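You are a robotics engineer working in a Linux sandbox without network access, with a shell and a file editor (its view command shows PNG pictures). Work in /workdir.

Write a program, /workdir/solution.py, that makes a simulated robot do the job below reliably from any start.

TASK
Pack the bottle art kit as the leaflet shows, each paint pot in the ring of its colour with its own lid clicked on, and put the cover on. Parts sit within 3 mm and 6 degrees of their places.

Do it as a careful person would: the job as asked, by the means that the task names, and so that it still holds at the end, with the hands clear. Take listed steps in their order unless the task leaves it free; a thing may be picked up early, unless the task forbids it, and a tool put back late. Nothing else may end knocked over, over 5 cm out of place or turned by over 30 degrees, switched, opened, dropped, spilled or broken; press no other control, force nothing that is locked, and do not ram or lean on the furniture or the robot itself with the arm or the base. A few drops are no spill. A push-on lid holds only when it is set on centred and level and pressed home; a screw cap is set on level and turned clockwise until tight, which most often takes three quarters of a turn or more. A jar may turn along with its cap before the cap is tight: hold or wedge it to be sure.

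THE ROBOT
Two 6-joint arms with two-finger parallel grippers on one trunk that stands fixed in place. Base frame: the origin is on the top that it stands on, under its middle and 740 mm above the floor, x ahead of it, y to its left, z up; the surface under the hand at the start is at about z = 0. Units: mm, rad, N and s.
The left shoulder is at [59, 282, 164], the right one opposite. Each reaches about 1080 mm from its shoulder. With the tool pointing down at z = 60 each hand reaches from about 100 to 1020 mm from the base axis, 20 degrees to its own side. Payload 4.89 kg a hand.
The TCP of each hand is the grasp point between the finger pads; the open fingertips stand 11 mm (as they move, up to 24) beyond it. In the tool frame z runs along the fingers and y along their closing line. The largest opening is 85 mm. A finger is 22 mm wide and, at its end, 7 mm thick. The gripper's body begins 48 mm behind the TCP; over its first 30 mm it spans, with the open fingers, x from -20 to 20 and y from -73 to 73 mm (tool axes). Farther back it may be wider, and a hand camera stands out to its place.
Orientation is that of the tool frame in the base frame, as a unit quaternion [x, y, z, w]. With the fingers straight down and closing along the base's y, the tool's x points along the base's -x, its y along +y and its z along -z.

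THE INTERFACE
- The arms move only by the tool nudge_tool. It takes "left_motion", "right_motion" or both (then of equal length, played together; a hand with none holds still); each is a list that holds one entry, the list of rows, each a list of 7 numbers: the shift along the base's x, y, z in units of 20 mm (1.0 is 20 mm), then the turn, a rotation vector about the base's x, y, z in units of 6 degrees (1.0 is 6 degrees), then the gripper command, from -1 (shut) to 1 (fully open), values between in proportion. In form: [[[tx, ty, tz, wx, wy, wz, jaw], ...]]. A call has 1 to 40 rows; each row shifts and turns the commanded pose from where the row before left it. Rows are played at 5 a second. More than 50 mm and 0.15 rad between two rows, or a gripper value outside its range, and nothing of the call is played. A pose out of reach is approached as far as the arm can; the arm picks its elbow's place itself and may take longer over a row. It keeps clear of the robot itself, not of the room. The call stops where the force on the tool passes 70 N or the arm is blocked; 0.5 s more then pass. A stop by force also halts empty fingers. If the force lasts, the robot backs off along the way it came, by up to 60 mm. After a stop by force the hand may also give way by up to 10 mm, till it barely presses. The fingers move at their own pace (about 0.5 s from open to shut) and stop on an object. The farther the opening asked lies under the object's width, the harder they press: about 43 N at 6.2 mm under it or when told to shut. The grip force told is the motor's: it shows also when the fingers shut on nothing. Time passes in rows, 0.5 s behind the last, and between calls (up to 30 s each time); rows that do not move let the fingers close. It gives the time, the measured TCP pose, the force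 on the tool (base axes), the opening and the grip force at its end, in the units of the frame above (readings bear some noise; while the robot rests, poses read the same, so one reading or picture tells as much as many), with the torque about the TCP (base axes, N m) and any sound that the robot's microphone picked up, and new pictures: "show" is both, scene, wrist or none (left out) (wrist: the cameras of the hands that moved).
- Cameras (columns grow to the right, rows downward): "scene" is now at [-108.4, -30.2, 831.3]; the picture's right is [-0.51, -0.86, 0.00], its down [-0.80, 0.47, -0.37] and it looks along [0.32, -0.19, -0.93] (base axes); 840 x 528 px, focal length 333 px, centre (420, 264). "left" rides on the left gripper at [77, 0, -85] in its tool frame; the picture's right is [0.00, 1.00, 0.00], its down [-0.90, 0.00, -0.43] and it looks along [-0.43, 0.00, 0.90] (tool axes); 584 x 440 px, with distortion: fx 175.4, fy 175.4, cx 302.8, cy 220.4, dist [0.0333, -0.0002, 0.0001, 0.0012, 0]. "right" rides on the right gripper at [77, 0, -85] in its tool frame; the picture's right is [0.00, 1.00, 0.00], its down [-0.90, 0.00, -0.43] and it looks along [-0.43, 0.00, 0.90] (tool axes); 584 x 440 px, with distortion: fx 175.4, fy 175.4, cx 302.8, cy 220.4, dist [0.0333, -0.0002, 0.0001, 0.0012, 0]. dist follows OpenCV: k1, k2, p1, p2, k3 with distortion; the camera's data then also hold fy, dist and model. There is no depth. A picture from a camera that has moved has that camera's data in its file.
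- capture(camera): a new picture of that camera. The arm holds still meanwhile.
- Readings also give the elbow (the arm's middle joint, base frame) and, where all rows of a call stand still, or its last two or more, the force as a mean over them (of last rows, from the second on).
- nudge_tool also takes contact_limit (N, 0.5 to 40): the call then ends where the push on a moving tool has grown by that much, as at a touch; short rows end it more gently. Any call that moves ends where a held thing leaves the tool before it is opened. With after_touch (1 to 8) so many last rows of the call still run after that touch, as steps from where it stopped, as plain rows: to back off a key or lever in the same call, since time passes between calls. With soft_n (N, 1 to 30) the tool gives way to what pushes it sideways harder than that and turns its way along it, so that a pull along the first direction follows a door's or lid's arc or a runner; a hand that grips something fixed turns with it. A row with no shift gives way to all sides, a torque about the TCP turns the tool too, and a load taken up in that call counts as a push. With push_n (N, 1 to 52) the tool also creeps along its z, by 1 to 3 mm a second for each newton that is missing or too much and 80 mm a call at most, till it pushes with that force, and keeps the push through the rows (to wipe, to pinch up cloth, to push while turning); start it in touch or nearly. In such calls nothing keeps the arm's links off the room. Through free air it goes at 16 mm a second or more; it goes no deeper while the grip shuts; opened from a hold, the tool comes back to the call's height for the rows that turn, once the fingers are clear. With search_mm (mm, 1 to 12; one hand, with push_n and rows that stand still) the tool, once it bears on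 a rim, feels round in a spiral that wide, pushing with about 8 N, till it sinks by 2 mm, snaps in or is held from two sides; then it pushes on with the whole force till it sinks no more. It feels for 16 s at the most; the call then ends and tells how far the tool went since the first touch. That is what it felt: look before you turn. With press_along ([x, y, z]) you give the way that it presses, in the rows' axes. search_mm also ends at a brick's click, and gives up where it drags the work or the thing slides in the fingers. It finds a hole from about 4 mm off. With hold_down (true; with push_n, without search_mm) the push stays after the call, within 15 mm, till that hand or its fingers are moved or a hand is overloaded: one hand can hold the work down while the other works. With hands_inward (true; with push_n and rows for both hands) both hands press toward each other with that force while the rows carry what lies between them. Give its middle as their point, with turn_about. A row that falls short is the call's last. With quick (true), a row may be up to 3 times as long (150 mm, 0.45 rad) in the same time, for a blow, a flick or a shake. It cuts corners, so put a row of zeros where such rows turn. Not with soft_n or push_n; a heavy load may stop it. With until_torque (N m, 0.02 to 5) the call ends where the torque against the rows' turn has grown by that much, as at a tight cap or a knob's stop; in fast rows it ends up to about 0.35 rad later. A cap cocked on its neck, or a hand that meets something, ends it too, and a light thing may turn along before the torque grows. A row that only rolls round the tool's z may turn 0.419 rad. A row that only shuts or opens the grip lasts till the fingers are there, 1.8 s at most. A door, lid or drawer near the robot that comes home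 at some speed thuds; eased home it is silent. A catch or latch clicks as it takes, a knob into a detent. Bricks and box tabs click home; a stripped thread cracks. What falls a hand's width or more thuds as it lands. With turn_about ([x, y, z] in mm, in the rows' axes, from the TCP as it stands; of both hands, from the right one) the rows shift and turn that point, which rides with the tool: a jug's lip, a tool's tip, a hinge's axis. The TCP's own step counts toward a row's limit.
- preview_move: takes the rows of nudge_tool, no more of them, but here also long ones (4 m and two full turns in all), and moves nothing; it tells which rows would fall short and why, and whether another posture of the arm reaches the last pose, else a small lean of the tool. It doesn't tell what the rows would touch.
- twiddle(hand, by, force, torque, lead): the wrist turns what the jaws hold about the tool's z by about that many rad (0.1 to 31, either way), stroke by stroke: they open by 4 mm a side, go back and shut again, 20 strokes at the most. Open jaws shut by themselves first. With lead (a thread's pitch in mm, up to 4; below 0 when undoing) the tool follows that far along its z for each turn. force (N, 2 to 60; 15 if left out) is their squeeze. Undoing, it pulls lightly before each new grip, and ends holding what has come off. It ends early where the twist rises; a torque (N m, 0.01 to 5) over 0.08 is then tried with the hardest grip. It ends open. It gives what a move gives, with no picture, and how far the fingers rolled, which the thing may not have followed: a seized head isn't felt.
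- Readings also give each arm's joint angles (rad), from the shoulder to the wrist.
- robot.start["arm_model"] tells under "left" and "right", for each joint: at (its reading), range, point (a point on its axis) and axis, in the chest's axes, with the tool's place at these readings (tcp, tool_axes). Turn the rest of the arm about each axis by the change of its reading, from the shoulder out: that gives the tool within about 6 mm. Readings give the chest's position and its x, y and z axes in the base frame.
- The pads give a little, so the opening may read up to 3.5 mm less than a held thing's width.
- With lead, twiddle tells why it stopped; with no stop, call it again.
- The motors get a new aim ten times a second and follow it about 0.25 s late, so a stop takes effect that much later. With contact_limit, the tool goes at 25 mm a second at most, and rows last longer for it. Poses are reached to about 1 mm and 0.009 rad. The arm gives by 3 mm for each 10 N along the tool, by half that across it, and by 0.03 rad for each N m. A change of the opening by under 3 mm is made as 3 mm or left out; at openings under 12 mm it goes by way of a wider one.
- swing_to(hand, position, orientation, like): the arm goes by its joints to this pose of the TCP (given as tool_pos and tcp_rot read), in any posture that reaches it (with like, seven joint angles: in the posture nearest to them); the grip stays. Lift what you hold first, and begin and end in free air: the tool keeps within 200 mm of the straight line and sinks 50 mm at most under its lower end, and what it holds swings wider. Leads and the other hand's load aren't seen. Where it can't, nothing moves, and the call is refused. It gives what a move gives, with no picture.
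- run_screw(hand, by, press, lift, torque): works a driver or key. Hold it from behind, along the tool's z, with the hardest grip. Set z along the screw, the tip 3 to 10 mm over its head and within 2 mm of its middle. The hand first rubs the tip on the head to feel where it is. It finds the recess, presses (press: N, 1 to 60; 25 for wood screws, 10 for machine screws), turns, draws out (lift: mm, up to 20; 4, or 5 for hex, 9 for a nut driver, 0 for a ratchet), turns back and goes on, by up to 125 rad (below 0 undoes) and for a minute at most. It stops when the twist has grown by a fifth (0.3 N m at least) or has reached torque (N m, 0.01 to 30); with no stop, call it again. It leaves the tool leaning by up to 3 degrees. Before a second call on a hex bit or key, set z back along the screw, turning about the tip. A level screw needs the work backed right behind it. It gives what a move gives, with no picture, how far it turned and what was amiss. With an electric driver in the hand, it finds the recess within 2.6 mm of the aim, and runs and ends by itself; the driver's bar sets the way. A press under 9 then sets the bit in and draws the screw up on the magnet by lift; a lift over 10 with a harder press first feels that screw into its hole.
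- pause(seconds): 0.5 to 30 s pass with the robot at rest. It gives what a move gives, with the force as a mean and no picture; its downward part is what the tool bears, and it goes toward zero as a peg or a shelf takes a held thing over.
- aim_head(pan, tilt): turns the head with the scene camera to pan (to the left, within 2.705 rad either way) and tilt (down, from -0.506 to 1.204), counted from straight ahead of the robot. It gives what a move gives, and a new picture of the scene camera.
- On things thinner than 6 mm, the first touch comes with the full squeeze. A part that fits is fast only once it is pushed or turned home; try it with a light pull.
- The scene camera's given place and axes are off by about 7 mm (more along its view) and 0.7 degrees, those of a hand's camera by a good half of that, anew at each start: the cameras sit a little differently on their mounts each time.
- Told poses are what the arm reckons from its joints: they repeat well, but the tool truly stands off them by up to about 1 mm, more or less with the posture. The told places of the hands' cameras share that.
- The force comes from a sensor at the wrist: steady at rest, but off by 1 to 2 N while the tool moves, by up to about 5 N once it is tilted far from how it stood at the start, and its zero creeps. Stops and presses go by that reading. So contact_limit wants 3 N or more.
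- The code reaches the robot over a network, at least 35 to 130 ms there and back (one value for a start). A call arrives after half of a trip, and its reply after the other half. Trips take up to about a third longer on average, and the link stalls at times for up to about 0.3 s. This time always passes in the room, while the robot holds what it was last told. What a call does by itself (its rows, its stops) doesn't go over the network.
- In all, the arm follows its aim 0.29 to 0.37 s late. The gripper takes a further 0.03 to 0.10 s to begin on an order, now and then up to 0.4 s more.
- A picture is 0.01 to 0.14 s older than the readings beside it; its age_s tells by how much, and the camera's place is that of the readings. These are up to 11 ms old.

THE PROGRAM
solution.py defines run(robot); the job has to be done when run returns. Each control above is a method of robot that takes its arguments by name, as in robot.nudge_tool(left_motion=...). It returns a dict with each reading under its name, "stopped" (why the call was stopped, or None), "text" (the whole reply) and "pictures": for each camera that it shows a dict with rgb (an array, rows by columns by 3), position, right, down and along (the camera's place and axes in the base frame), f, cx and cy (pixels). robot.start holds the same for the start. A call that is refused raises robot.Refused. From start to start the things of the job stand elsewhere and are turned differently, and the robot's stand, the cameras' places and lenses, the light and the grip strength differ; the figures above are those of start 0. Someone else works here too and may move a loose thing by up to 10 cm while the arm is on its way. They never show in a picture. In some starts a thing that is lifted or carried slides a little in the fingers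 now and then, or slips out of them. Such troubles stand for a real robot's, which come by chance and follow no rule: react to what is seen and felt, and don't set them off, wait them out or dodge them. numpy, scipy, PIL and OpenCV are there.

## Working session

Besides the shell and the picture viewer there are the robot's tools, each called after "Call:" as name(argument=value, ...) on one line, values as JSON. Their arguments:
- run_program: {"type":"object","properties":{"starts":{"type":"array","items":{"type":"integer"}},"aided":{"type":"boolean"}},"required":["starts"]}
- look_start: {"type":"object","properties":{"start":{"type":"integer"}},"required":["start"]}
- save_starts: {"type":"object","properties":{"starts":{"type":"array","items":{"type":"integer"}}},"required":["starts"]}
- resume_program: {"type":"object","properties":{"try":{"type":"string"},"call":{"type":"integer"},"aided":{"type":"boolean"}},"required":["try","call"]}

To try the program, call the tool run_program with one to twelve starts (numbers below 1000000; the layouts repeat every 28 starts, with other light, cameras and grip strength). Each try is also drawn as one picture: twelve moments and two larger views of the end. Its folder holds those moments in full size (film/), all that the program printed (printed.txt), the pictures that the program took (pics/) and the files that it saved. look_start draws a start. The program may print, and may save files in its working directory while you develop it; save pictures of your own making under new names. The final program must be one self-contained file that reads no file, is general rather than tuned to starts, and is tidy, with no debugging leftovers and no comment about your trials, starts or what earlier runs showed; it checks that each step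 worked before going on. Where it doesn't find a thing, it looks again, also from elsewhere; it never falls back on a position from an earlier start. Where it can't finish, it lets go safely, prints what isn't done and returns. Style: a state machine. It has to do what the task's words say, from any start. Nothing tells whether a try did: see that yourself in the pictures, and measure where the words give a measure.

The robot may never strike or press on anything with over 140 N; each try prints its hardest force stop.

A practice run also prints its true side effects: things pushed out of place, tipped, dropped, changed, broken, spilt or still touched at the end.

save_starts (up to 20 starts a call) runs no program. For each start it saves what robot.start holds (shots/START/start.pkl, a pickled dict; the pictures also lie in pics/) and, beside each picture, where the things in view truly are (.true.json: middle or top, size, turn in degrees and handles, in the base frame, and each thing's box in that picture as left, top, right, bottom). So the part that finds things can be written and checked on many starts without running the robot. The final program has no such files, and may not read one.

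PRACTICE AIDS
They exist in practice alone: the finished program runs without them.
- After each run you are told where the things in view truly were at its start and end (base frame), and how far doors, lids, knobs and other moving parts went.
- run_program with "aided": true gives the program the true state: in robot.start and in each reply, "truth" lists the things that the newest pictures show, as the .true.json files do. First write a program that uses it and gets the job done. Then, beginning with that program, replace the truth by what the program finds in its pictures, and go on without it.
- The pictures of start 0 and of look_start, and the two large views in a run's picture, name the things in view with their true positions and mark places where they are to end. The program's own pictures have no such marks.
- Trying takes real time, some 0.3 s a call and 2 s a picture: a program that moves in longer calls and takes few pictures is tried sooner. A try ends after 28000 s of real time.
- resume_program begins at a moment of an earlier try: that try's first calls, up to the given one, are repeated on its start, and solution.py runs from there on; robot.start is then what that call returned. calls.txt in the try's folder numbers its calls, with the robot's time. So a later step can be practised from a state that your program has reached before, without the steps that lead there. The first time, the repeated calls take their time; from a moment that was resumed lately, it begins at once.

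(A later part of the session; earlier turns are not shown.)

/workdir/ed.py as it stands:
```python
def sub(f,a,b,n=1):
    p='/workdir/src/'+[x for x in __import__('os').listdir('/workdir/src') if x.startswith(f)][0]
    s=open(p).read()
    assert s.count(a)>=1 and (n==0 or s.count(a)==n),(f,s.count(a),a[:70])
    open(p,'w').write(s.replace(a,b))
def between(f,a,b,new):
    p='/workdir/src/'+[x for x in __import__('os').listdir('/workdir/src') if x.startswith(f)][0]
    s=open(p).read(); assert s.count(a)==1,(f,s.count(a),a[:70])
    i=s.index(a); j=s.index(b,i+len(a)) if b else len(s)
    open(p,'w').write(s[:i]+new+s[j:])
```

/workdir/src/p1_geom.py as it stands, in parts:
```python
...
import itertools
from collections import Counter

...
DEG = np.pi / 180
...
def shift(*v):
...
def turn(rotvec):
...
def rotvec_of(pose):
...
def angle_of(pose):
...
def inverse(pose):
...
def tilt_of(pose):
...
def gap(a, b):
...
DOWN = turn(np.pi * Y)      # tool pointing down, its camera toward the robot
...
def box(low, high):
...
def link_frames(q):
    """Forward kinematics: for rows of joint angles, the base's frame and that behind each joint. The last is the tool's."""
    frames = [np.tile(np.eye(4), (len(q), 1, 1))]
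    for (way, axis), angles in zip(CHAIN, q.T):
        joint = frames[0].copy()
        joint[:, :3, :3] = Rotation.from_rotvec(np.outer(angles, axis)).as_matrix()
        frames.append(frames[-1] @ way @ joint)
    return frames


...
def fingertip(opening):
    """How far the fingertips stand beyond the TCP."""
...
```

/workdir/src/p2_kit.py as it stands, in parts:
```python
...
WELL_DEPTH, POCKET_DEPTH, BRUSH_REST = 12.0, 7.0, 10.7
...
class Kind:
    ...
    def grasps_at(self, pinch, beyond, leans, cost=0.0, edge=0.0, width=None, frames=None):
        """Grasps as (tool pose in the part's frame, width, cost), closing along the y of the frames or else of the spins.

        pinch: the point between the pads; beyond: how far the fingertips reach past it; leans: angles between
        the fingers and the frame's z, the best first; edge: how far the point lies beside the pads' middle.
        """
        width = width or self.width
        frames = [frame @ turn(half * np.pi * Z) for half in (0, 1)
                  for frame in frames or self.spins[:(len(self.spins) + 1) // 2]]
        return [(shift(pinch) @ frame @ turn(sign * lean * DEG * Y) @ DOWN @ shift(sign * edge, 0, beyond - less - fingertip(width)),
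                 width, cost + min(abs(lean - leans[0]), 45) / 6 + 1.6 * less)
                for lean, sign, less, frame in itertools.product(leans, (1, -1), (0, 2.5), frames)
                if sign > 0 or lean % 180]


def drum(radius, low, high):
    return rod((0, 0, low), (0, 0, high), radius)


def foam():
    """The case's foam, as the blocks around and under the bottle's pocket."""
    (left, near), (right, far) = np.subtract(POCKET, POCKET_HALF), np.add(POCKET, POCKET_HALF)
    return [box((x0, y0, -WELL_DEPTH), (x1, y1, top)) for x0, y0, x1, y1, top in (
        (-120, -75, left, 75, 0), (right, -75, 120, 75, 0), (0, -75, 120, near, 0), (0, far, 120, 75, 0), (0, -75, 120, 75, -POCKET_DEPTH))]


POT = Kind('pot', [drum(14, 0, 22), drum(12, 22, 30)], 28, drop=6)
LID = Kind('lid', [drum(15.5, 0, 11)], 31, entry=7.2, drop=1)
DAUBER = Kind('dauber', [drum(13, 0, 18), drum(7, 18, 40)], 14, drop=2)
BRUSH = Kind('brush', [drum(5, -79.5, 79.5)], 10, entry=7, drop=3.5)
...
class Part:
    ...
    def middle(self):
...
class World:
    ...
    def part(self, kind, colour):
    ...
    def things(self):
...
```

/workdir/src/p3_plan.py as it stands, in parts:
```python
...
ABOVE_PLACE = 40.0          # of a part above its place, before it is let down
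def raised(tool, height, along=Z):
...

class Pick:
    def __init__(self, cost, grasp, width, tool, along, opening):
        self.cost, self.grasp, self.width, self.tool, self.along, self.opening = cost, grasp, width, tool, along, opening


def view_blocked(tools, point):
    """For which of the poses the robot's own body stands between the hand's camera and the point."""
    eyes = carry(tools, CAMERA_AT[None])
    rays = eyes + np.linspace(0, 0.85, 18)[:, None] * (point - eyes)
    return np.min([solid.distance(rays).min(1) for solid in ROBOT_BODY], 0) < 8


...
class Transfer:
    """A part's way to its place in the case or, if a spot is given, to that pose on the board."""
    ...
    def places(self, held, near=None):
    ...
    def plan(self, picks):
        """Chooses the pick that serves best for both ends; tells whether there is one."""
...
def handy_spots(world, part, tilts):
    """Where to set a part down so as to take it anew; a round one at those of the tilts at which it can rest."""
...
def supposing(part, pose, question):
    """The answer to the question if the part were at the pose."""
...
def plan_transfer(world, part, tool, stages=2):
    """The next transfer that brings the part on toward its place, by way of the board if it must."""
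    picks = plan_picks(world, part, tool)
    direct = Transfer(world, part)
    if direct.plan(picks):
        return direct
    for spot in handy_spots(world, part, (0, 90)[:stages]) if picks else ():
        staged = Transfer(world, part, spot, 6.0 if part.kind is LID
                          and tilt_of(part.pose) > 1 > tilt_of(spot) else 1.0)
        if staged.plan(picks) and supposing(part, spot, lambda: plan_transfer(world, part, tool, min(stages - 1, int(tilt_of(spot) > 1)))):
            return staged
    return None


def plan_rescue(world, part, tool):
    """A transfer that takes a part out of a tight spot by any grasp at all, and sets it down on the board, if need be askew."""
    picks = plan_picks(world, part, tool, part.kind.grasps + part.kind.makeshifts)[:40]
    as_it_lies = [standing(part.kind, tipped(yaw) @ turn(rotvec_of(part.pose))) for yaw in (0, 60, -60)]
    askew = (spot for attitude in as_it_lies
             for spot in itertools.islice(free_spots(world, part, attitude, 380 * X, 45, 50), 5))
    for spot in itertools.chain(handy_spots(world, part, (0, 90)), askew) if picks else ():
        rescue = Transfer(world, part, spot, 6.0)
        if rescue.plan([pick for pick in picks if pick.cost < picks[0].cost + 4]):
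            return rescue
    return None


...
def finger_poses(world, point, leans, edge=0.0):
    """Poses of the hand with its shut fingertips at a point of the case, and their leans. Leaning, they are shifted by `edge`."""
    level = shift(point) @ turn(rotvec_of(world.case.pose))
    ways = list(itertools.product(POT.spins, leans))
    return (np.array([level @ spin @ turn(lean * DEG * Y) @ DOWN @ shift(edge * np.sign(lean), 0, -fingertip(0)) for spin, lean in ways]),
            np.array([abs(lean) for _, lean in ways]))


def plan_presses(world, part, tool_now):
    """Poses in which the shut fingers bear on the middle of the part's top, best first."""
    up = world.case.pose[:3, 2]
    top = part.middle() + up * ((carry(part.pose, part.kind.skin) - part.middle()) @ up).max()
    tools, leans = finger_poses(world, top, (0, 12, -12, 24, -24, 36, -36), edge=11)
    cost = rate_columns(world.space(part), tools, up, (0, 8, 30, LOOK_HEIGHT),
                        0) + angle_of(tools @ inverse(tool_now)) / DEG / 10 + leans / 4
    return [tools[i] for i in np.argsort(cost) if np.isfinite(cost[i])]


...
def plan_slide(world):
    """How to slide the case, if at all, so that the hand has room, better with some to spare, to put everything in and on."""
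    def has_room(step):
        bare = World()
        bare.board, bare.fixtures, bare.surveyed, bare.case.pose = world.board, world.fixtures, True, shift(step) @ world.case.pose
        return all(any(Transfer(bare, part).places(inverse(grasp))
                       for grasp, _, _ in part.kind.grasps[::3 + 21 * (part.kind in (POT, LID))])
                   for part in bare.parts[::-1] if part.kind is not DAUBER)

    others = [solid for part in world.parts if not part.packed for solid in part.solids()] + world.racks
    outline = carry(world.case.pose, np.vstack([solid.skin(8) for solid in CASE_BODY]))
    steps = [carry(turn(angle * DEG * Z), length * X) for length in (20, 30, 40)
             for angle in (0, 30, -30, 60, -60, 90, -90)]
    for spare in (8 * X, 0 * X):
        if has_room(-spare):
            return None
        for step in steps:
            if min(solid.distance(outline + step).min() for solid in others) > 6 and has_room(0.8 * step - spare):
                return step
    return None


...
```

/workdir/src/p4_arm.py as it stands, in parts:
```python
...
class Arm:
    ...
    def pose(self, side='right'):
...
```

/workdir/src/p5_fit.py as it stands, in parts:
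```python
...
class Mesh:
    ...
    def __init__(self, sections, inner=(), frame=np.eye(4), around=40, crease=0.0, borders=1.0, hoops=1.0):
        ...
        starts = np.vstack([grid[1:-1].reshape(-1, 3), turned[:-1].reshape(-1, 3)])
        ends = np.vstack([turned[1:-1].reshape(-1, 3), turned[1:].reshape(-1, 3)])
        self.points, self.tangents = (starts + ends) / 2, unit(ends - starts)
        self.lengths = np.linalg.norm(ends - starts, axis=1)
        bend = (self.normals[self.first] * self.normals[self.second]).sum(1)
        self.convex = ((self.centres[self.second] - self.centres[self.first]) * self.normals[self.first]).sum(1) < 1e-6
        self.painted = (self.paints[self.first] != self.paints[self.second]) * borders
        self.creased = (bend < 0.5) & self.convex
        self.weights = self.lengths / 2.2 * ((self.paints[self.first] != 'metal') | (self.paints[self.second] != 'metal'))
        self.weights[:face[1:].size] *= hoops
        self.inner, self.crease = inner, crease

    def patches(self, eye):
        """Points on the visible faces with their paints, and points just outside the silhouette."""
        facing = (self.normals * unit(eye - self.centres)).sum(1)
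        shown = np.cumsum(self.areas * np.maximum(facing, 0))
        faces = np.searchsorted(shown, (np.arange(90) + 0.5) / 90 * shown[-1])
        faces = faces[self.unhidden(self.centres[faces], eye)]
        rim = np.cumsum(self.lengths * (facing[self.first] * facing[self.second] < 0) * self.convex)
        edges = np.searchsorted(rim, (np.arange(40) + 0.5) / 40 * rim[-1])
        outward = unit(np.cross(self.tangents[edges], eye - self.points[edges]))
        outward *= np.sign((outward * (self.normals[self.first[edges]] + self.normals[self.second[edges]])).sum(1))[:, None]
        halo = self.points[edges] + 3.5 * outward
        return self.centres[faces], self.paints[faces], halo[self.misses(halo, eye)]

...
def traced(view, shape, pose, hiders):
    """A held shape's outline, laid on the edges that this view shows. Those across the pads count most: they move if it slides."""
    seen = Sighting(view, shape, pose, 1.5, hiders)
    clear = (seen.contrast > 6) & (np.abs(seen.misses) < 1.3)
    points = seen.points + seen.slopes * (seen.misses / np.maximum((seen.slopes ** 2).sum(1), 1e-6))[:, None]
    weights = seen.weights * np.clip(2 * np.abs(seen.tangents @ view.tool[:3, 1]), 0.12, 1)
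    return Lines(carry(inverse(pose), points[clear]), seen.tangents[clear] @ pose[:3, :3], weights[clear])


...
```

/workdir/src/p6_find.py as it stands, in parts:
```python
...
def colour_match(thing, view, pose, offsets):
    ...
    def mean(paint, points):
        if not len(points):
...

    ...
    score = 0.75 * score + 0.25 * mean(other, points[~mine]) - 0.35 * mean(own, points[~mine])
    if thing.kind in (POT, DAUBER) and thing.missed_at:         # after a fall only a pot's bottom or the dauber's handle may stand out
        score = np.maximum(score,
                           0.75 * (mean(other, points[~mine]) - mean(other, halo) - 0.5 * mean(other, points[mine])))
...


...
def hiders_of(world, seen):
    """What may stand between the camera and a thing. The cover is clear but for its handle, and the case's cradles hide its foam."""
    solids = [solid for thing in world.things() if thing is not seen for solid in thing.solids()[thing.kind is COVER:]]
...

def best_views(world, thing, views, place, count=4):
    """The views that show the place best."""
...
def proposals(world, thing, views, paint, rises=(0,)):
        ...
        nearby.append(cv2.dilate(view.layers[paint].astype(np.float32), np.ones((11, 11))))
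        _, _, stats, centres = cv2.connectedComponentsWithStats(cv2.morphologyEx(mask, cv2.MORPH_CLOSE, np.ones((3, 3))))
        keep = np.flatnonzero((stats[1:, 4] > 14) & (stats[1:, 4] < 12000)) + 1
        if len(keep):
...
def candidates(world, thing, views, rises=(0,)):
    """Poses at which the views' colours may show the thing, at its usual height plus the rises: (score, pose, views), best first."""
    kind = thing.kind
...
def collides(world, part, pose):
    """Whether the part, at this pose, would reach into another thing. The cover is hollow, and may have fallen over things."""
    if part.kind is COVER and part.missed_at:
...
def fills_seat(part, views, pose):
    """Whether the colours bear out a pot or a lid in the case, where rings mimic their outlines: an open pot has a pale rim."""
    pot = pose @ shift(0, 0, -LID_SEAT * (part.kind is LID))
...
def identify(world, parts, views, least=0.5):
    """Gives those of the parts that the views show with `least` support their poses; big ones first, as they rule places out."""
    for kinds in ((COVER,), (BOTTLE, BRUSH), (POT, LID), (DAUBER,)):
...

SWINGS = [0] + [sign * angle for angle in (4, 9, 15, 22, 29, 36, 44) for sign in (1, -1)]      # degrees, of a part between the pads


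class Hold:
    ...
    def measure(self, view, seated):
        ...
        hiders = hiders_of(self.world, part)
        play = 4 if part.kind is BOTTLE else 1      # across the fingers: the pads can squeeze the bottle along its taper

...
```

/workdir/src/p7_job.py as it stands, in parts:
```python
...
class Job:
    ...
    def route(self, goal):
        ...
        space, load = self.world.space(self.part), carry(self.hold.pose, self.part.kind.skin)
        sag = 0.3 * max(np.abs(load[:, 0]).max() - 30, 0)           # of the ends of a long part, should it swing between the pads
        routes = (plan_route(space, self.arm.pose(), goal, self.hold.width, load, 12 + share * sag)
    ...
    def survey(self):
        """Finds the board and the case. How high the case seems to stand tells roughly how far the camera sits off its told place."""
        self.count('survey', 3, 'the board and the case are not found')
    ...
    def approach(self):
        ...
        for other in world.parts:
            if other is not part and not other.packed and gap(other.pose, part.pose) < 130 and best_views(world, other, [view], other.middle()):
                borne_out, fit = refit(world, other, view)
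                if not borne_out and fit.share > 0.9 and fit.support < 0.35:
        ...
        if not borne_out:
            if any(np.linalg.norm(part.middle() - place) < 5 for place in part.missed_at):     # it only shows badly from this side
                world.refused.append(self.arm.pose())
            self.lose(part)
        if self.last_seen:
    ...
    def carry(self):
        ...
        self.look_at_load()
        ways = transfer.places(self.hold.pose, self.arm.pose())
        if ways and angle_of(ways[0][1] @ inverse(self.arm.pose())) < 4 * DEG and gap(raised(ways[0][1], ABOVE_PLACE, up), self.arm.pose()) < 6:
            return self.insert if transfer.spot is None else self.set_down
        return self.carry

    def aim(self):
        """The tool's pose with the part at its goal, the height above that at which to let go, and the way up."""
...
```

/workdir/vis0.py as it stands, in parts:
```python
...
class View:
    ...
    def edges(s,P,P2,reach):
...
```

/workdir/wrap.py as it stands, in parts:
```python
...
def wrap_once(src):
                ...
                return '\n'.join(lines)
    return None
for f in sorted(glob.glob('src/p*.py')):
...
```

```bash
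cd /workdir && cat > e.py <<'E'
from ed import *
sub('p1','''"""Forward kinematics: for rows of joint angles, the base's frame and that behind each joint. The last is the tool's."""''',
 '''"""Forward kinematics: for rows of angles, the base's frame and that behind each joint, the tool's last."""''')
sub('p2','''"""Grasps as (tool pose in the part's frame, width, cost), closing along the y of the frames or else of the spins.''',
 '''"""Grasps as (tool pose in the part's frame, width, cost), closing along the y of the frames or the spins.''')
between('p2','''        width = width or self.width
''','''

def drum(''','''        width, grasps = width or self.width, []
        frames = frames or self.spins[:(len(self.spins) + 1) // 2]
        frames = [frame @ turn(half * np.pi * Z) for half in (0, 1) for frame in frames]
        for lean, sign, less, frame in itertools.product(leans, (1, -1), (0, 2.5), frames):
            if sign > 0 or lean % 180:
                hand = shift(pinch) @ frame @ turn(sign * lean * DEG * Y) @ DOWN
                grasps.append((hand @ shift(sign * edge, 0, beyond - less - fingertip(width)), width,
                               cost + min(abs(lean - leans[0]), 45) / 6 + 1.6 * less))
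        return grasps
''')
between('p2','''    return [box((x0, y0, -WELL_DEPTH)''','''

POT = Kind''','''    blocks = ((-120, -75, left, 75, 0), (right, -75, 120, 75, 0), (0, -75, 120, near, 0), (0, far, 120, 75, 0),
              (0, -75, 120, 75, -POCKET_DEPTH))
    return [box((x0, y0, -WELL_DEPTH), (x1, y1, top)) for x0, y0, x1, y1, top in blocks]
''')
between('p3','''class Pick:''','''

def view_blocked''','''# A way to take a part: the grasp, the part's width there, the tool's pose, the way up from it, the fingers' opening.
Pick = namedtuple('Pick', 'cost grasp width tool along opening')
''')
sub('p1','from collections import Counter','from collections import Counter, namedtuple')
between('p3','''    for spot in handy_spots(world, part, (0, 90)[:stages]) if picks else ():''','''            return staged''','''    for spot in handy_spots(world, part, (0, 90)[:stages]) if picks else ():
        turns_lid_flat = part.kind is LID and tilt_of(part.pose) > 1 > tilt_of(spot)
        staged = Transfer(world, part, spot, 6.0 if turns_lid_flat else 1.0)
        further = min(stages - 1, int(tilt_of(spot) > 1))
        if staged.plan(picks) and supposing(part, spot, lambda: plan_transfer(world, part, tool, further)):
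''')
sub('p3','''"""A transfer that takes a part out of a tight spot by any grasp at all, and sets it down on the board, if need be askew."""''',
 '''"""A transfer that takes a part out of a tight spot by any grasp, and sets it on the board, if need be askew."""''')
between('p3','''    """Poses of the hand with its shut fingertips''','''

def plan_presses''','''    """Poses with the shut fingertips at a point of the case, and their leans. Leaning, they shift by `edge`."""
    level = shift(point) @ turn(rotvec_of(world.case.pose))
    ways = list(itertools.product(POT.spins, leans))
    tools = [level @ spin @ turn(lean * DEG * Y) @ DOWN @ shift(edge * np.sign(lean), 0, -fingertip(0))
             for spin, lean in ways]
    return np.array(tools), np.array([abs(lean) for _, lean in ways])
''')
sub('p3','''"""How to slide the case, if at all, so that the hand has room, better with some to spare, to put everything in and on."""''',
 '''"""How to slide the case, if at all, so that the hand has room to pack it, better with some to spare."""''')
sub('p3','''        bare.board, bare.fixtures, bare.surveyed, bare.case.pose = world.board, world.fixtures, True, shift(step) @ world.case.pose
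''','''        bare.board, bare.fixtures, bare.surveyed = world.board, world.fixtures, True
        bare.case.pose = shift(step) @ world.case.pose
''')
sub('p5','''        self.weights = self.lengths / 2.2 * ((self.paints[self.first] != 'metal') | (self.paints[self.second] != 'metal'))
''','''        shiny = self.paints == 'metal'
        self.weights = self.lengths / 2.2 * ~(shiny[self.first] & shiny[self.second])
''')
sub('p5','''        outward *= np.sign((outward * (self.normals[self.first[edges]] + self.normals[self.second[edges]])).sum(1))[:, None]
''','''        normals = self.normals[self.first[edges]] + self.normals[self.second[edges]]
        outward *= np.sign((outward * normals).sum(1))[:, None]
''')
sub('p5','''"""A held shape's outline, laid on the edges that this view shows. Those across the pads count most: they move if it slides."""''',
 '''"""A held shape's outline, laid on this view's edges. Those across the pads count most: they show a slide."""''')
sub('p6','''    if thing.kind in (POT, DAUBER) and thing.missed_at:         # after a fall only a pot's bottom or the dauber's handle may stand out
''','''    if thing.kind in (POT, DAUBER) and thing.missed_at:     # after a fall only a bottom or a handle may show
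''')
sub('p6','''"""What may stand between the camera and a thing. The cover is clear but for its handle, and the case's cradles hide its foam."""''',
 '''"""What may stand between the camera and a thing. The cover is clear but for its handle."""''')
sub('p6','''        _, _, stats, centres = cv2.connectedComponentsWithStats(cv2.morphologyEx(mask, cv2.MORPH_CLOSE, np.ones((3, 3))))
''','''        mask = cv2.morphologyEx(mask, cv2.MORPH_CLOSE, np.ones((3, 3)))
        _, _, stats, centres = cv2.connectedComponentsWithStats(mask)
''')
sub('p6','''"""Poses at which the views' colours may show the thing, at its usual height plus the rises: (score, pose, views), best first."""''',
 '''"""Where the colours may show the thing, at its usual height plus the rises: (score, pose, views), best first."""''')
sub('p6','''"""Whether the part, at this pose, would reach into another thing. The cover is hollow, and may have fallen over things."""''',
 '''"""Whether the part, at this pose, would reach into another thing. The hollow cover may have fallen over things."""''')
sub('p6','''"""Whether the colours bear out a pot or a lid in the case, where rings mimic their outlines: an open pot has a pale rim."""''',
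 '''"""Whether the colours bear out a pot or a lid in the case, whose rings mimic them. An open pot has a pale rim."""''')
sub('p6','''"""Gives those of the parts that the views show with `least` support their poses; big ones first, as they rule places out."""''',
 '''"""Gives the parts that the views show with `least` support their poses; big ones first: they rule places out."""''')
sub('p6','''SWINGS = [0] + [sign * angle for angle in (4, 9, 15, 22, 29, 36, 44) for sign in (1, -1)]      # degrees, of a part between the pads
''','''# By how many degrees a part may swing between the pads.
SWINGS = [0] + [sign * angle for angle in (4, 9, 15, 22, 29, 36, 44) for sign in (1, -1)]
''')
sub('p6','''      # across the fingers: the pads can squeeze the bottle along its taper''','''      # across the fingers: the pads may squeeze it along its taper''')
sub('p7','''           # of the ends of a long part, should it swing between the pads''','''       # of a long part's ends, should it swing''')
sub('p7','''"""Finds the board and the case. How high the case seems to stand tells roughly how far the camera sits off its told place."""''',
 '''"""Finds the board and the case. The case's seeming height tells roughly how far the camera is off."""''')
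sub('p7','''            if other is not part and not other.packed and gap(other.pose, part.pose) < 130 and best_views(world, other, [view], other.middle()):
''','''            near = other is not part and not other.packed and gap(other.pose, part.pose) < 130
            if near and best_views(world, other, [view], other.middle()):
''')
sub('p7','''            if any(np.linalg.norm(part.middle() - place) < 5 for place in part.missed_at):     # it only shows badly from this side
                world.refused.append(self.arm.pose())
''','''            if any(np.linalg.norm(part.middle() - place) < 5 for place in part.missed_at):
                world.refused.append(self.arm.pose())       # it is there, but shows badly from this side
''')
between('p7','''        ways = transfer.places(self.hold.pose, self.arm.pose())
        if ways and''','''            return self.insert if''','''        aim = self.aim(4)
        if aim and gap(raised(aim[0], ABOVE_PLACE, up), self.arm.pose()) < 6:
''')
between('p7','''    def aim(self):''','''            return None''','''    def aim(self, most_turn=12):
        """The tool's pose with the part at its goal, the height above that at which to let go, and the way up."""
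        ways = self.transfer.places(self.hold.pose, self.arm.pose())
        if not ways or angle_of(ways[0][1] @ inverse(self.arm.pose())) > most_turn * DEG:
''')
E
python3 e.py && python3 wrap.py; diff <(cat src_v3/p*.py) <(cat src/p*.py) | grep '^>' | grep -v '"""' | cut -c3- | head -230
```

```text
from collections import Counter, namedtuple
KEPT_APART = [(UPPER[1:] + ELBOW + LOWER + WRIST + HAND, STAND),
              (WRIST + HAND, BASE + UPPER), (LOWER, BASE), (HAND, LOWER)]
    return (np.linalg.norm(w + s[..., None] * u - t[..., None] * v, axis=-1)
            - first[2][:, None] - second[2]).min((1, 2))
    body = [(0, 0, -68, 22), (0, 0, -100, 39), (0, 0, -125, 40),
            (-34, 0, -119, 23), (85, 0, -97, 23), (55, 0, -118, 18)]
            rooms += [(solid.distance(arm) - radii).min((1, 2)) - 12
                      for solid in self.fixed + [TABLE.at(shift(0, 0, 15))]]
        width, grasps = width or self.width, []
        frames = frames or self.spins[:(len(self.spins) + 1) // 2]
        frames = [frame @ turn(half * np.pi * Z) for half in (0, 1) for frame in frames]
        for lean, sign, less, frame in itertools.product(leans, (1, -1), (0, 2.5), frames):
            if sign > 0 or lean % 180:
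                hand = shift(pinch) @ frame @ turn(sign * lean * DEG * Y) @ DOWN
                grasps.append((hand @ shift(sign * edge, 0, beyond - less - fingertip(width)), width,
                               cost + min(abs(lean - leans[0]), 45) / 6 + 1.6 * less))
        return grasps
    blocks = ((-120, -75, left, 75, 0), (right, -75, 120, 75, 0), (0, -75, 120, near, 0), (0, far, 120, 75, 0),
              (0, -75, 120, 75, -POCKET_DEPTH))
    return [box((x0, y0, -WELL_DEPTH), (x1, y1, top)) for x0, y0, x1, y1, top in blocks]
BOTTLE = Kind('bottle', [box((-46, -23, 0), (23, 23, 19)), rod((23, 0, 9.5), (46, 0, 9.5), 9)],
              45, 1, POCKET_DEPTH, 4.5)
LID.grasps = (LID.grasps_at((0, 0, 6), 3.8, (0, 12, 24, 36, 48, 60, 90))
              + LID.grasps_at((0, 0, 3), 4.5, UPSIDE_DOWN[:3], 4)
BRUSH.grasps = [grasp for along in (-5, -20, 10)
                for grasp in BRUSH.grasps_at((0, 0, along), 6, (90, 75, 105, 60, 120), along != -5)]
DAUBER.makeshifts = DAUBER.grasps_at((0, 0, 35), 3,
                                     ANY_LEAN) + DAUBER.grasps_at((0, 0, 9), 3, ANY_LEAN + UPSIDE_DOWN, 3, width=24)
BOTTLE.makeshifts = [grasp for along in (-4, -20, -38, 10)
                     for grasp in BOTTLE.grasps_at((along, 0, 9.5), 3, (0, 15, 30, 45))
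BOTTLE.makeshifts += BOTTLE.grasps_at((37, 0, 9.5), 5, (0, 20), 3, width=15,
                                      frames=[turn(roll * DEG * X) for roll in range(-90, 91, 30)])
    cost = rate_columns(world.space(part), releases, up,
                        (0, 4.5, 18, ABOVE_PLACE + 15), opening, carry(held, kind.skin))
# A way to take a part: the grasp, the part's width there, the tool's pose, the way up from it, the fingers' opening.
Pick = namedtuple('Pick', 'cost grasp width tool along opening')
            picks += [Pick(costs[i] + cost + penalty + 0.5 * from_above,
                           grasps[i], width, tools[i], along, width + spare)
        attitudes, near = [standing(kind, tipped(yaw_of(part.pose) / DEG + 30 * k))
                           for k in (0, 1, -1, 3)], np.array([420.0, -400, 0])
        possible = {BRUSH: (90,), DAUBER: (0, 90), LID: (0, 90, 180)
                    if tilt_of(part.pose) > 60 * DEG else (0,)}.get(kind, tilts)
        attitudes = [standing(kind, tipped(90 * k, tilt)) for tilt in tilts if tilt in possible
                     for k in range(4 if tilt == 90 else 1)]
        turns_lid_flat = part.kind is LID and tilt_of(part.pose) > 1 > tilt_of(spot)
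        staged = Transfer(world, part, spot, 6.0 if turns_lid_flat else 1.0)
        further = min(stages - 1, int(tilt_of(spot) > 1))
        if staged.plan(picks) and supposing(part, spot, lambda: plan_transfer(world, part, tool, further)):
    askew = (spot for attitude in as_it_lies
             for spot in itertools.islice(free_spots(world, part, attitude, 380 * X, 45, 50), 5))
            for spot in itertools.islice(free_spots(world, other, attitude, away, 8
                                                    if other.kind is COVER else 30, 15), 25):
                if supposing(other, spot, lambda: plan_picks(world, part, tool)
                             and opens_up()) and clearing.plan(picks):
    tools = [level @ spin @ turn(lean * DEG * Y) @ DOWN @ shift(edge * np.sign(lean), 0, -fingertip(0))
             for spin, lean in ways]
    return np.array(tools), np.array([abs(lean) for _, lean in ways])
    cost = rate_columns(world.space(part), tools, up, (0, 8, 30, LOOK_HEIGHT),
                        0) + angle_of(tools @ inverse(tool_now)) / DEG / 10 + leans / 4
    room = np.min([world.space().arm_room(shift(way) @ tools, 0)
                   for way in (0 * Z, step, LOOK_HEIGHT * Z, step + LOOK_HEIGHT * Z)], 0)
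        bare.board, bare.fixtures, bare.surveyed = world.board, world.fixtures, True
        bare.case.pose = shift(step) @ world.case.pose
        return all(any(Transfer(bare, part).places(inverse(grasp))
                       for grasp, _, _ in part.kind.grasps[::3 + 21 * (part.kind in (POT, LID))])
    steps = [carry(turn(angle * DEG * Z), length * X) for length in (20, 30, 40)
             for angle in (0, 30, -30, 60, -60, 90, -90)]
            self.heard_click |= any('heard' in line and ('snap' in line or 'click' in line)
                                    for line in self.reading['text'].splitlines())
        misses = np.linalg.norm(tools[:, :3, 3] - self.pose()[:3, 3],
                                axis=1) + 100 * angle_of(tools @ inverse(self.pose()))
        links = np.array([(x, half + y, tip - back) for x in (-15, 15)
                          for y, back in ((0, 25), (14, 22), (36, 46), (0, 90), (50, 90))])
    return np.array([(centre[0] + i * half_x, centre[1] + j * half_y, z)
                     for i, j in ((1, 1), (-1, 1), (-1, -1), (1, -1))])
            a, b = (np.array([z, *(size if np.ndim(size) else (size, size, 2))], float)
                    for z, size in ((z0, size0), (z1, size1)))
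        grid = carry(frame,
                     np.stack([half_x * scale * np.cos(angle), half_y * scale * np.sin(angle), z + 0 * angle], -1))
        shiny = self.paints == 'metal'
        self.weights = self.lengths / 2.2 * ~(shiny[self.first] & shiny[self.second])
        normals = self.normals[self.first[edges]] + self.normals[self.second[edges]]
        outward *= np.sign((outward * normals).sum(1))[:, None]
        return np.hstack([self.slopes @ frame[:3, :3],
                          np.cross(self.points - frame[:3, 3], self.slopes) @ frame[:3, :3]])
    sides = [cv2.remap(view.image, (pixels + side * normals).astype(np.float32), None, cv2.INTER_LINEAR)
             for side in (-1, 1)]
            rows = np.vstack([sighting.rows(shift(self.change[:3] @ frame[:3, :3].T) @ frame)
                              for sighting in sightings])
POT_SECTIONS = [(0, 0, 'white'), (0, 12.5, 'white'), (3.6, 13.9, 'own'),
                (19.5, 13.9, 'white'), (21, 13.9, 'white'), (23.2, 12.2, 'white'),
DAUBER.mesh = Mesh([(0, 0, 'sponge'), (0, 12.5, 'sponge'), (18.2, 12.5, 'wood'),
                    (18.2, 6.85, 'wood'), (37.5, 6.85, 'wood'), (37.5, 0, None)],
BRUSH.mesh = Mesh([(-80, 0, 'own'), (-80, 2.8, 'own'), (-73, 5, 'own'), (40.7, 5, 'metal'),
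                   (60, 2, 'metal'), (60, 0, None)], around=20, hoops=3.0)
BOTTLE.mesh = Mesh([(-46.4, 0, 'own'), (-46.4, (8, 19.1, 4), 'own'), (-44, (9, 21.7, 4), 'own'),
                    (10, (9, 23, 4), 'own'), (16, (9, 21.7, 4), 'own'),
                    (20, (8.7, 18.3, 3.5), 'own'), (23, (8.6, 12, 2.5), 'own'),
                    (24, 9.5, 'own'), (34, 7.7, 'own'), (45, 6.8, 'own'), (45, 0, None)],
COVER.mesh = Mesh([(-28.8, 0, 'handle'), (-28.8, (9.5, 7.65, 12), 'handle'),
                   (28.8, (9.5, 7.65, 12), 'handle'), (28.8, 0, None)],
        small = cv2.resize(np.clip(level, 0, 255).astype(np.uint8), None,
                           fx=0.25, fy=0.25, interpolation=cv2.INTER_AREA)
    layers['sponge'] = ramp(light, 0.8, 0.6) * ramp(light, 0.2,
                                                    0.32) * ramp(warmth, 0.38, 0.22) * ramp(chroma, 0.4, 0.3)
    layers['wood'] = ramp(warmth, 0.12, 0.25) * ramp(chroma, 0.55,
                                                     0.4) * ramp(np.abs((angle - 305 + 180) % 360 - 180), 40, 25)
        filled = cv2.boxFilter(cv2.dilate(cells.astype(np.float32), np.ones((3, 3))),
                               -1, (215, 85), borderType=cv2.BORDER_CONSTANT)
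    return Fit(BOARD_LINES, guess, views, guess @ BOARD.pose,
               (20, 20, 0.01, 0.01, 0.01, 3), reaches=(12, 9, 6, 4, 3, 2, 2)).pose
        return (view.lookup(view.layers[paint],
                            pixels) * seen).sum(1, float) / np.maximum(seen.sum(1), 0.5 * len(points))
    if thing.kind in (POT, DAUBER) and thing.missed_at:     # after a fall only a bottom or a handle may show
        score = np.maximum(score,
                           0.75 * (mean(other, points[~mine]) - mean(other, halo) - 0.5 * mean(other, points[mine])))
        mask = cv2.morphologyEx(mask, cv2.MORPH_CLOSE, np.ones((3, 3)))
        _, _, stats, centres = cv2.connectedComponentsWithStats(mask)
            places = np.vstack([view.at_height(centres[keep[np.argsort(-stats[keep, 4])]], height + rise)
                                for rise in rises])
    spots = spots[np.all([solid.distance(spots) > limit for solid, limit in taken]
                         + [WORK_AREA.at(world.board).distance(spots) < 0], 0)]
            for score, pose in sorted(matches,
                                      key=lambda match: -match[0])[:1 + 3 * (kind in (POT, BOTTLE))] + matches[:1]:
    marks = [(own_paint(part), attitudes(kind)[1])] + {POT: [('white', (0, 0, 0))],
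                                                       DAUBER: [('wood', (0, 0, 25))]}.get(kind, [])
        fit = max((Fit(outline_of(part), guess, shown, frame, (4, 4, 4, 12, 12, 12), hiders, reaches)
                   for guess in guesses),
        flat = Fit(outline_of(part), level, views, frame,
                   (slack, slack, 0.4, 0.01, 0.01, 6 * (not kind.round) + 0.01), hiders)
            or any(solid.distance(core).min() < 0
                   for other in world.parts if other is not part for solid in other.solids()))
    spread = {BRUSH: (3, 0.7, 0.7, 0.01, 1, 1), BOTTLE: (1, 1, 2, 2, 1.5, 1.5),
              COVER: (1.5, 1.5, 2, 1, 1, 1)}.get(part.kind, (0.5, 0.5, 2, 1, 1, 0.01))
    palest = [[np.median(view.lookup(view.image, view.project(points)).min(1)) + 5 for points in (rim, mouth)]
              for view in views]
        return [world.case.pose @ shift(*well, -WELL_DEPTH)
                for colour, well in WELLS.items() if not world.part(POT, colour).packed]
            fits = [(fit_resting(world, part, pose, shown), shown, 0.0)
                    for _, pose, shown in found[:24 if part.colour == 'white' else 8]]
                    fit.pose = max((fit.pose, fit.pose @ HANDLE_REVERSED),
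                                   key=lambda pose: sum(head_contrast(pose, view) for view in shown))
                        offers.append((slide_to_match(part, shown, [fit.pose], grid(0, 1))[0] + 0.3,
                                       fit.support - 0.15, part, fit.pose, True))
    fit = Fit(CASE_LINES, pose, [view], pose, (4, 4, 6, 3, 3, 3),
              hiders_of(world, world.case), (3, 3, 2.5, 2.5, 2, 2, 1.5, 1.5))
        fit = view.sees(carry(guess,
                              [(*well, 0) for well in WELLS.values()])).sum() >= 4 and sight_case(world, view, guess)
                              + [weigh @ np.r_[error[:3, 3], rotvec_of(error)]
                                 for error, (_, _, weigh) in zip(errors, sights)])
        rocked = Fit(CASE_LINES, case.pose, [view], case.pose,
                     (4, 4, 6, 3, 3, 3), hiders, (5, 4, 3, 3, 2.5, 2, 1.5, 1.5))
# By how many degrees a part may swing between the pads.
SWINGS = [0] + [sign * angle for angle in (4, 9, 15, 22, 29, 36, 44) for sign in (1, -1)]
        fit = Fit(outline_of(part), view.tool @ guess, [view], view.tool @ self.pads,
                  (0.5, 0.15, 0.35, 0.2, 0.4, 0.4), hiders, (2.5, 2, 1.5, 1.5))
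        play = 4 if part.kind is BOTTLE else 1      # across the fingers: the pads may squeeze it along its taper
            slides = np.array([(x, 0, z) for x in range(-2 * play, 2 * play + 1)
                               for z in range(-8, 13)]) @ frame[:3, :3].T
            scores = np.array([edge_match(view, self.outline, each, slides)
                               + 0.3 * colour_match(part, view, each, slides)
            slid = max((Fit(self.outline, guess, [view], frame, spread, hiders, (2.5, 2, 1.5, 1.5))
                        for guess in guesses), key=merit)
OUTSKIRTS = [(250, -560), (400, -600), (470, -400), (470, 280), (380, 420),
             (200, 400), (-20, 270), (-20, 140), (30, -170), (140, -270)]
        view = View(self.robot.capture(camera='right')['pictures']['right'],
                    self.arm.pose(), self.arm.width, self.mount)
        sag = 0.3 * max(np.abs(load[:, 0]).max() - 30, 0)       # of a long part's ends, should it swing
        routes = (plan_route(space, self.arm.pose(), goal, self.hold.width, load, 12 + share * sag)
                  for share in (1, 0.5, 0)[2 * (sag < 3):])
        if sideways < 2.6 + 2 * (part.home
                                 and part.kind is LID) and upward < part.kind.entry - 3 + 2 * part.home and angle < 5:
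        views = self.look_from(carry(world.case.pose, [(-50, 0, 0), (50, 0, 0)])[:, :2],
                               SEARCH_HEIGHT, yaw_of(self.arm.pose() @ DOWN.T))
            near = other is not part and not other.packed and gap(other.pose, part.pose) < 130
            if near and best_views(world, other, [view], other.middle()):
            if any(np.linalg.norm(part.middle() - place) < 5 for place in part.missed_at):
                world.refused.append(self.arm.pose())       # it is there, but shows badly from this side
        if arm.feel([(raised(tool, 40, pick.along), 5), (raised(tool, 6, pick.along), 5), (tool, 2)],
                    TOUCH + 1) and gap(arm.pose(), tool) > 2:
        upward = np.isfinite(rate_columns(self.world.space(part), tool[None], Z,
                                          (8, 18, 35, LOOK_HEIGHT), pick.width)[0])
        aim = self.aim(4)
        if aim and gap(raised(aim[0], ABOVE_PLACE, up), self.arm.pose()) < 6:
    def aim(self, most_turn=12):
        if not ways or angle_of(ways[0][1] @ inverse(self.arm.pose())) > most_turn * DEG:
        arm.feel([(raised(tool, ABOVE_PLACE - 6, up), 5)] * (self.tries['insert'] == 0)
                 + [(raised(tool, entry + 4, up), 5)], TOUCH + 1)
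            beside = [(0, 0), (0, 0), (0.8, 0), (-0.8, 0), (0, 0.8),
                      (0, -0.8), (1.6, 0), (-1.6, 0)][self.tries['insert']]
            arm.feel([(raised(tool, entry + 3.5, up), 0.8),
                      (raised(tool, max(entry - 3, end + 1), up), 1.2), (raised(tool, end, up), 1.6)], TOUCH)
        part.pose = goal if part.kind.round else min((goal @ spin for spin in part.kind.spins),
                                                     key=lambda p: angle_of(p @ inverse(pose)))
        proud = carry(inverse(world.case.pose) @ arm.pose(),
                      hand_balls(0)[:, :3])[:, 2].min() - carry(part.place, part.kind.skin)[:, 2].max()
        self.go(shift(x, y, max(tool[2, 3], 220)) @ shift(-tool[:3, 3]) @ tool
                for x, y in (tool[:2, 3], (330, -150), (330, 50)))
```

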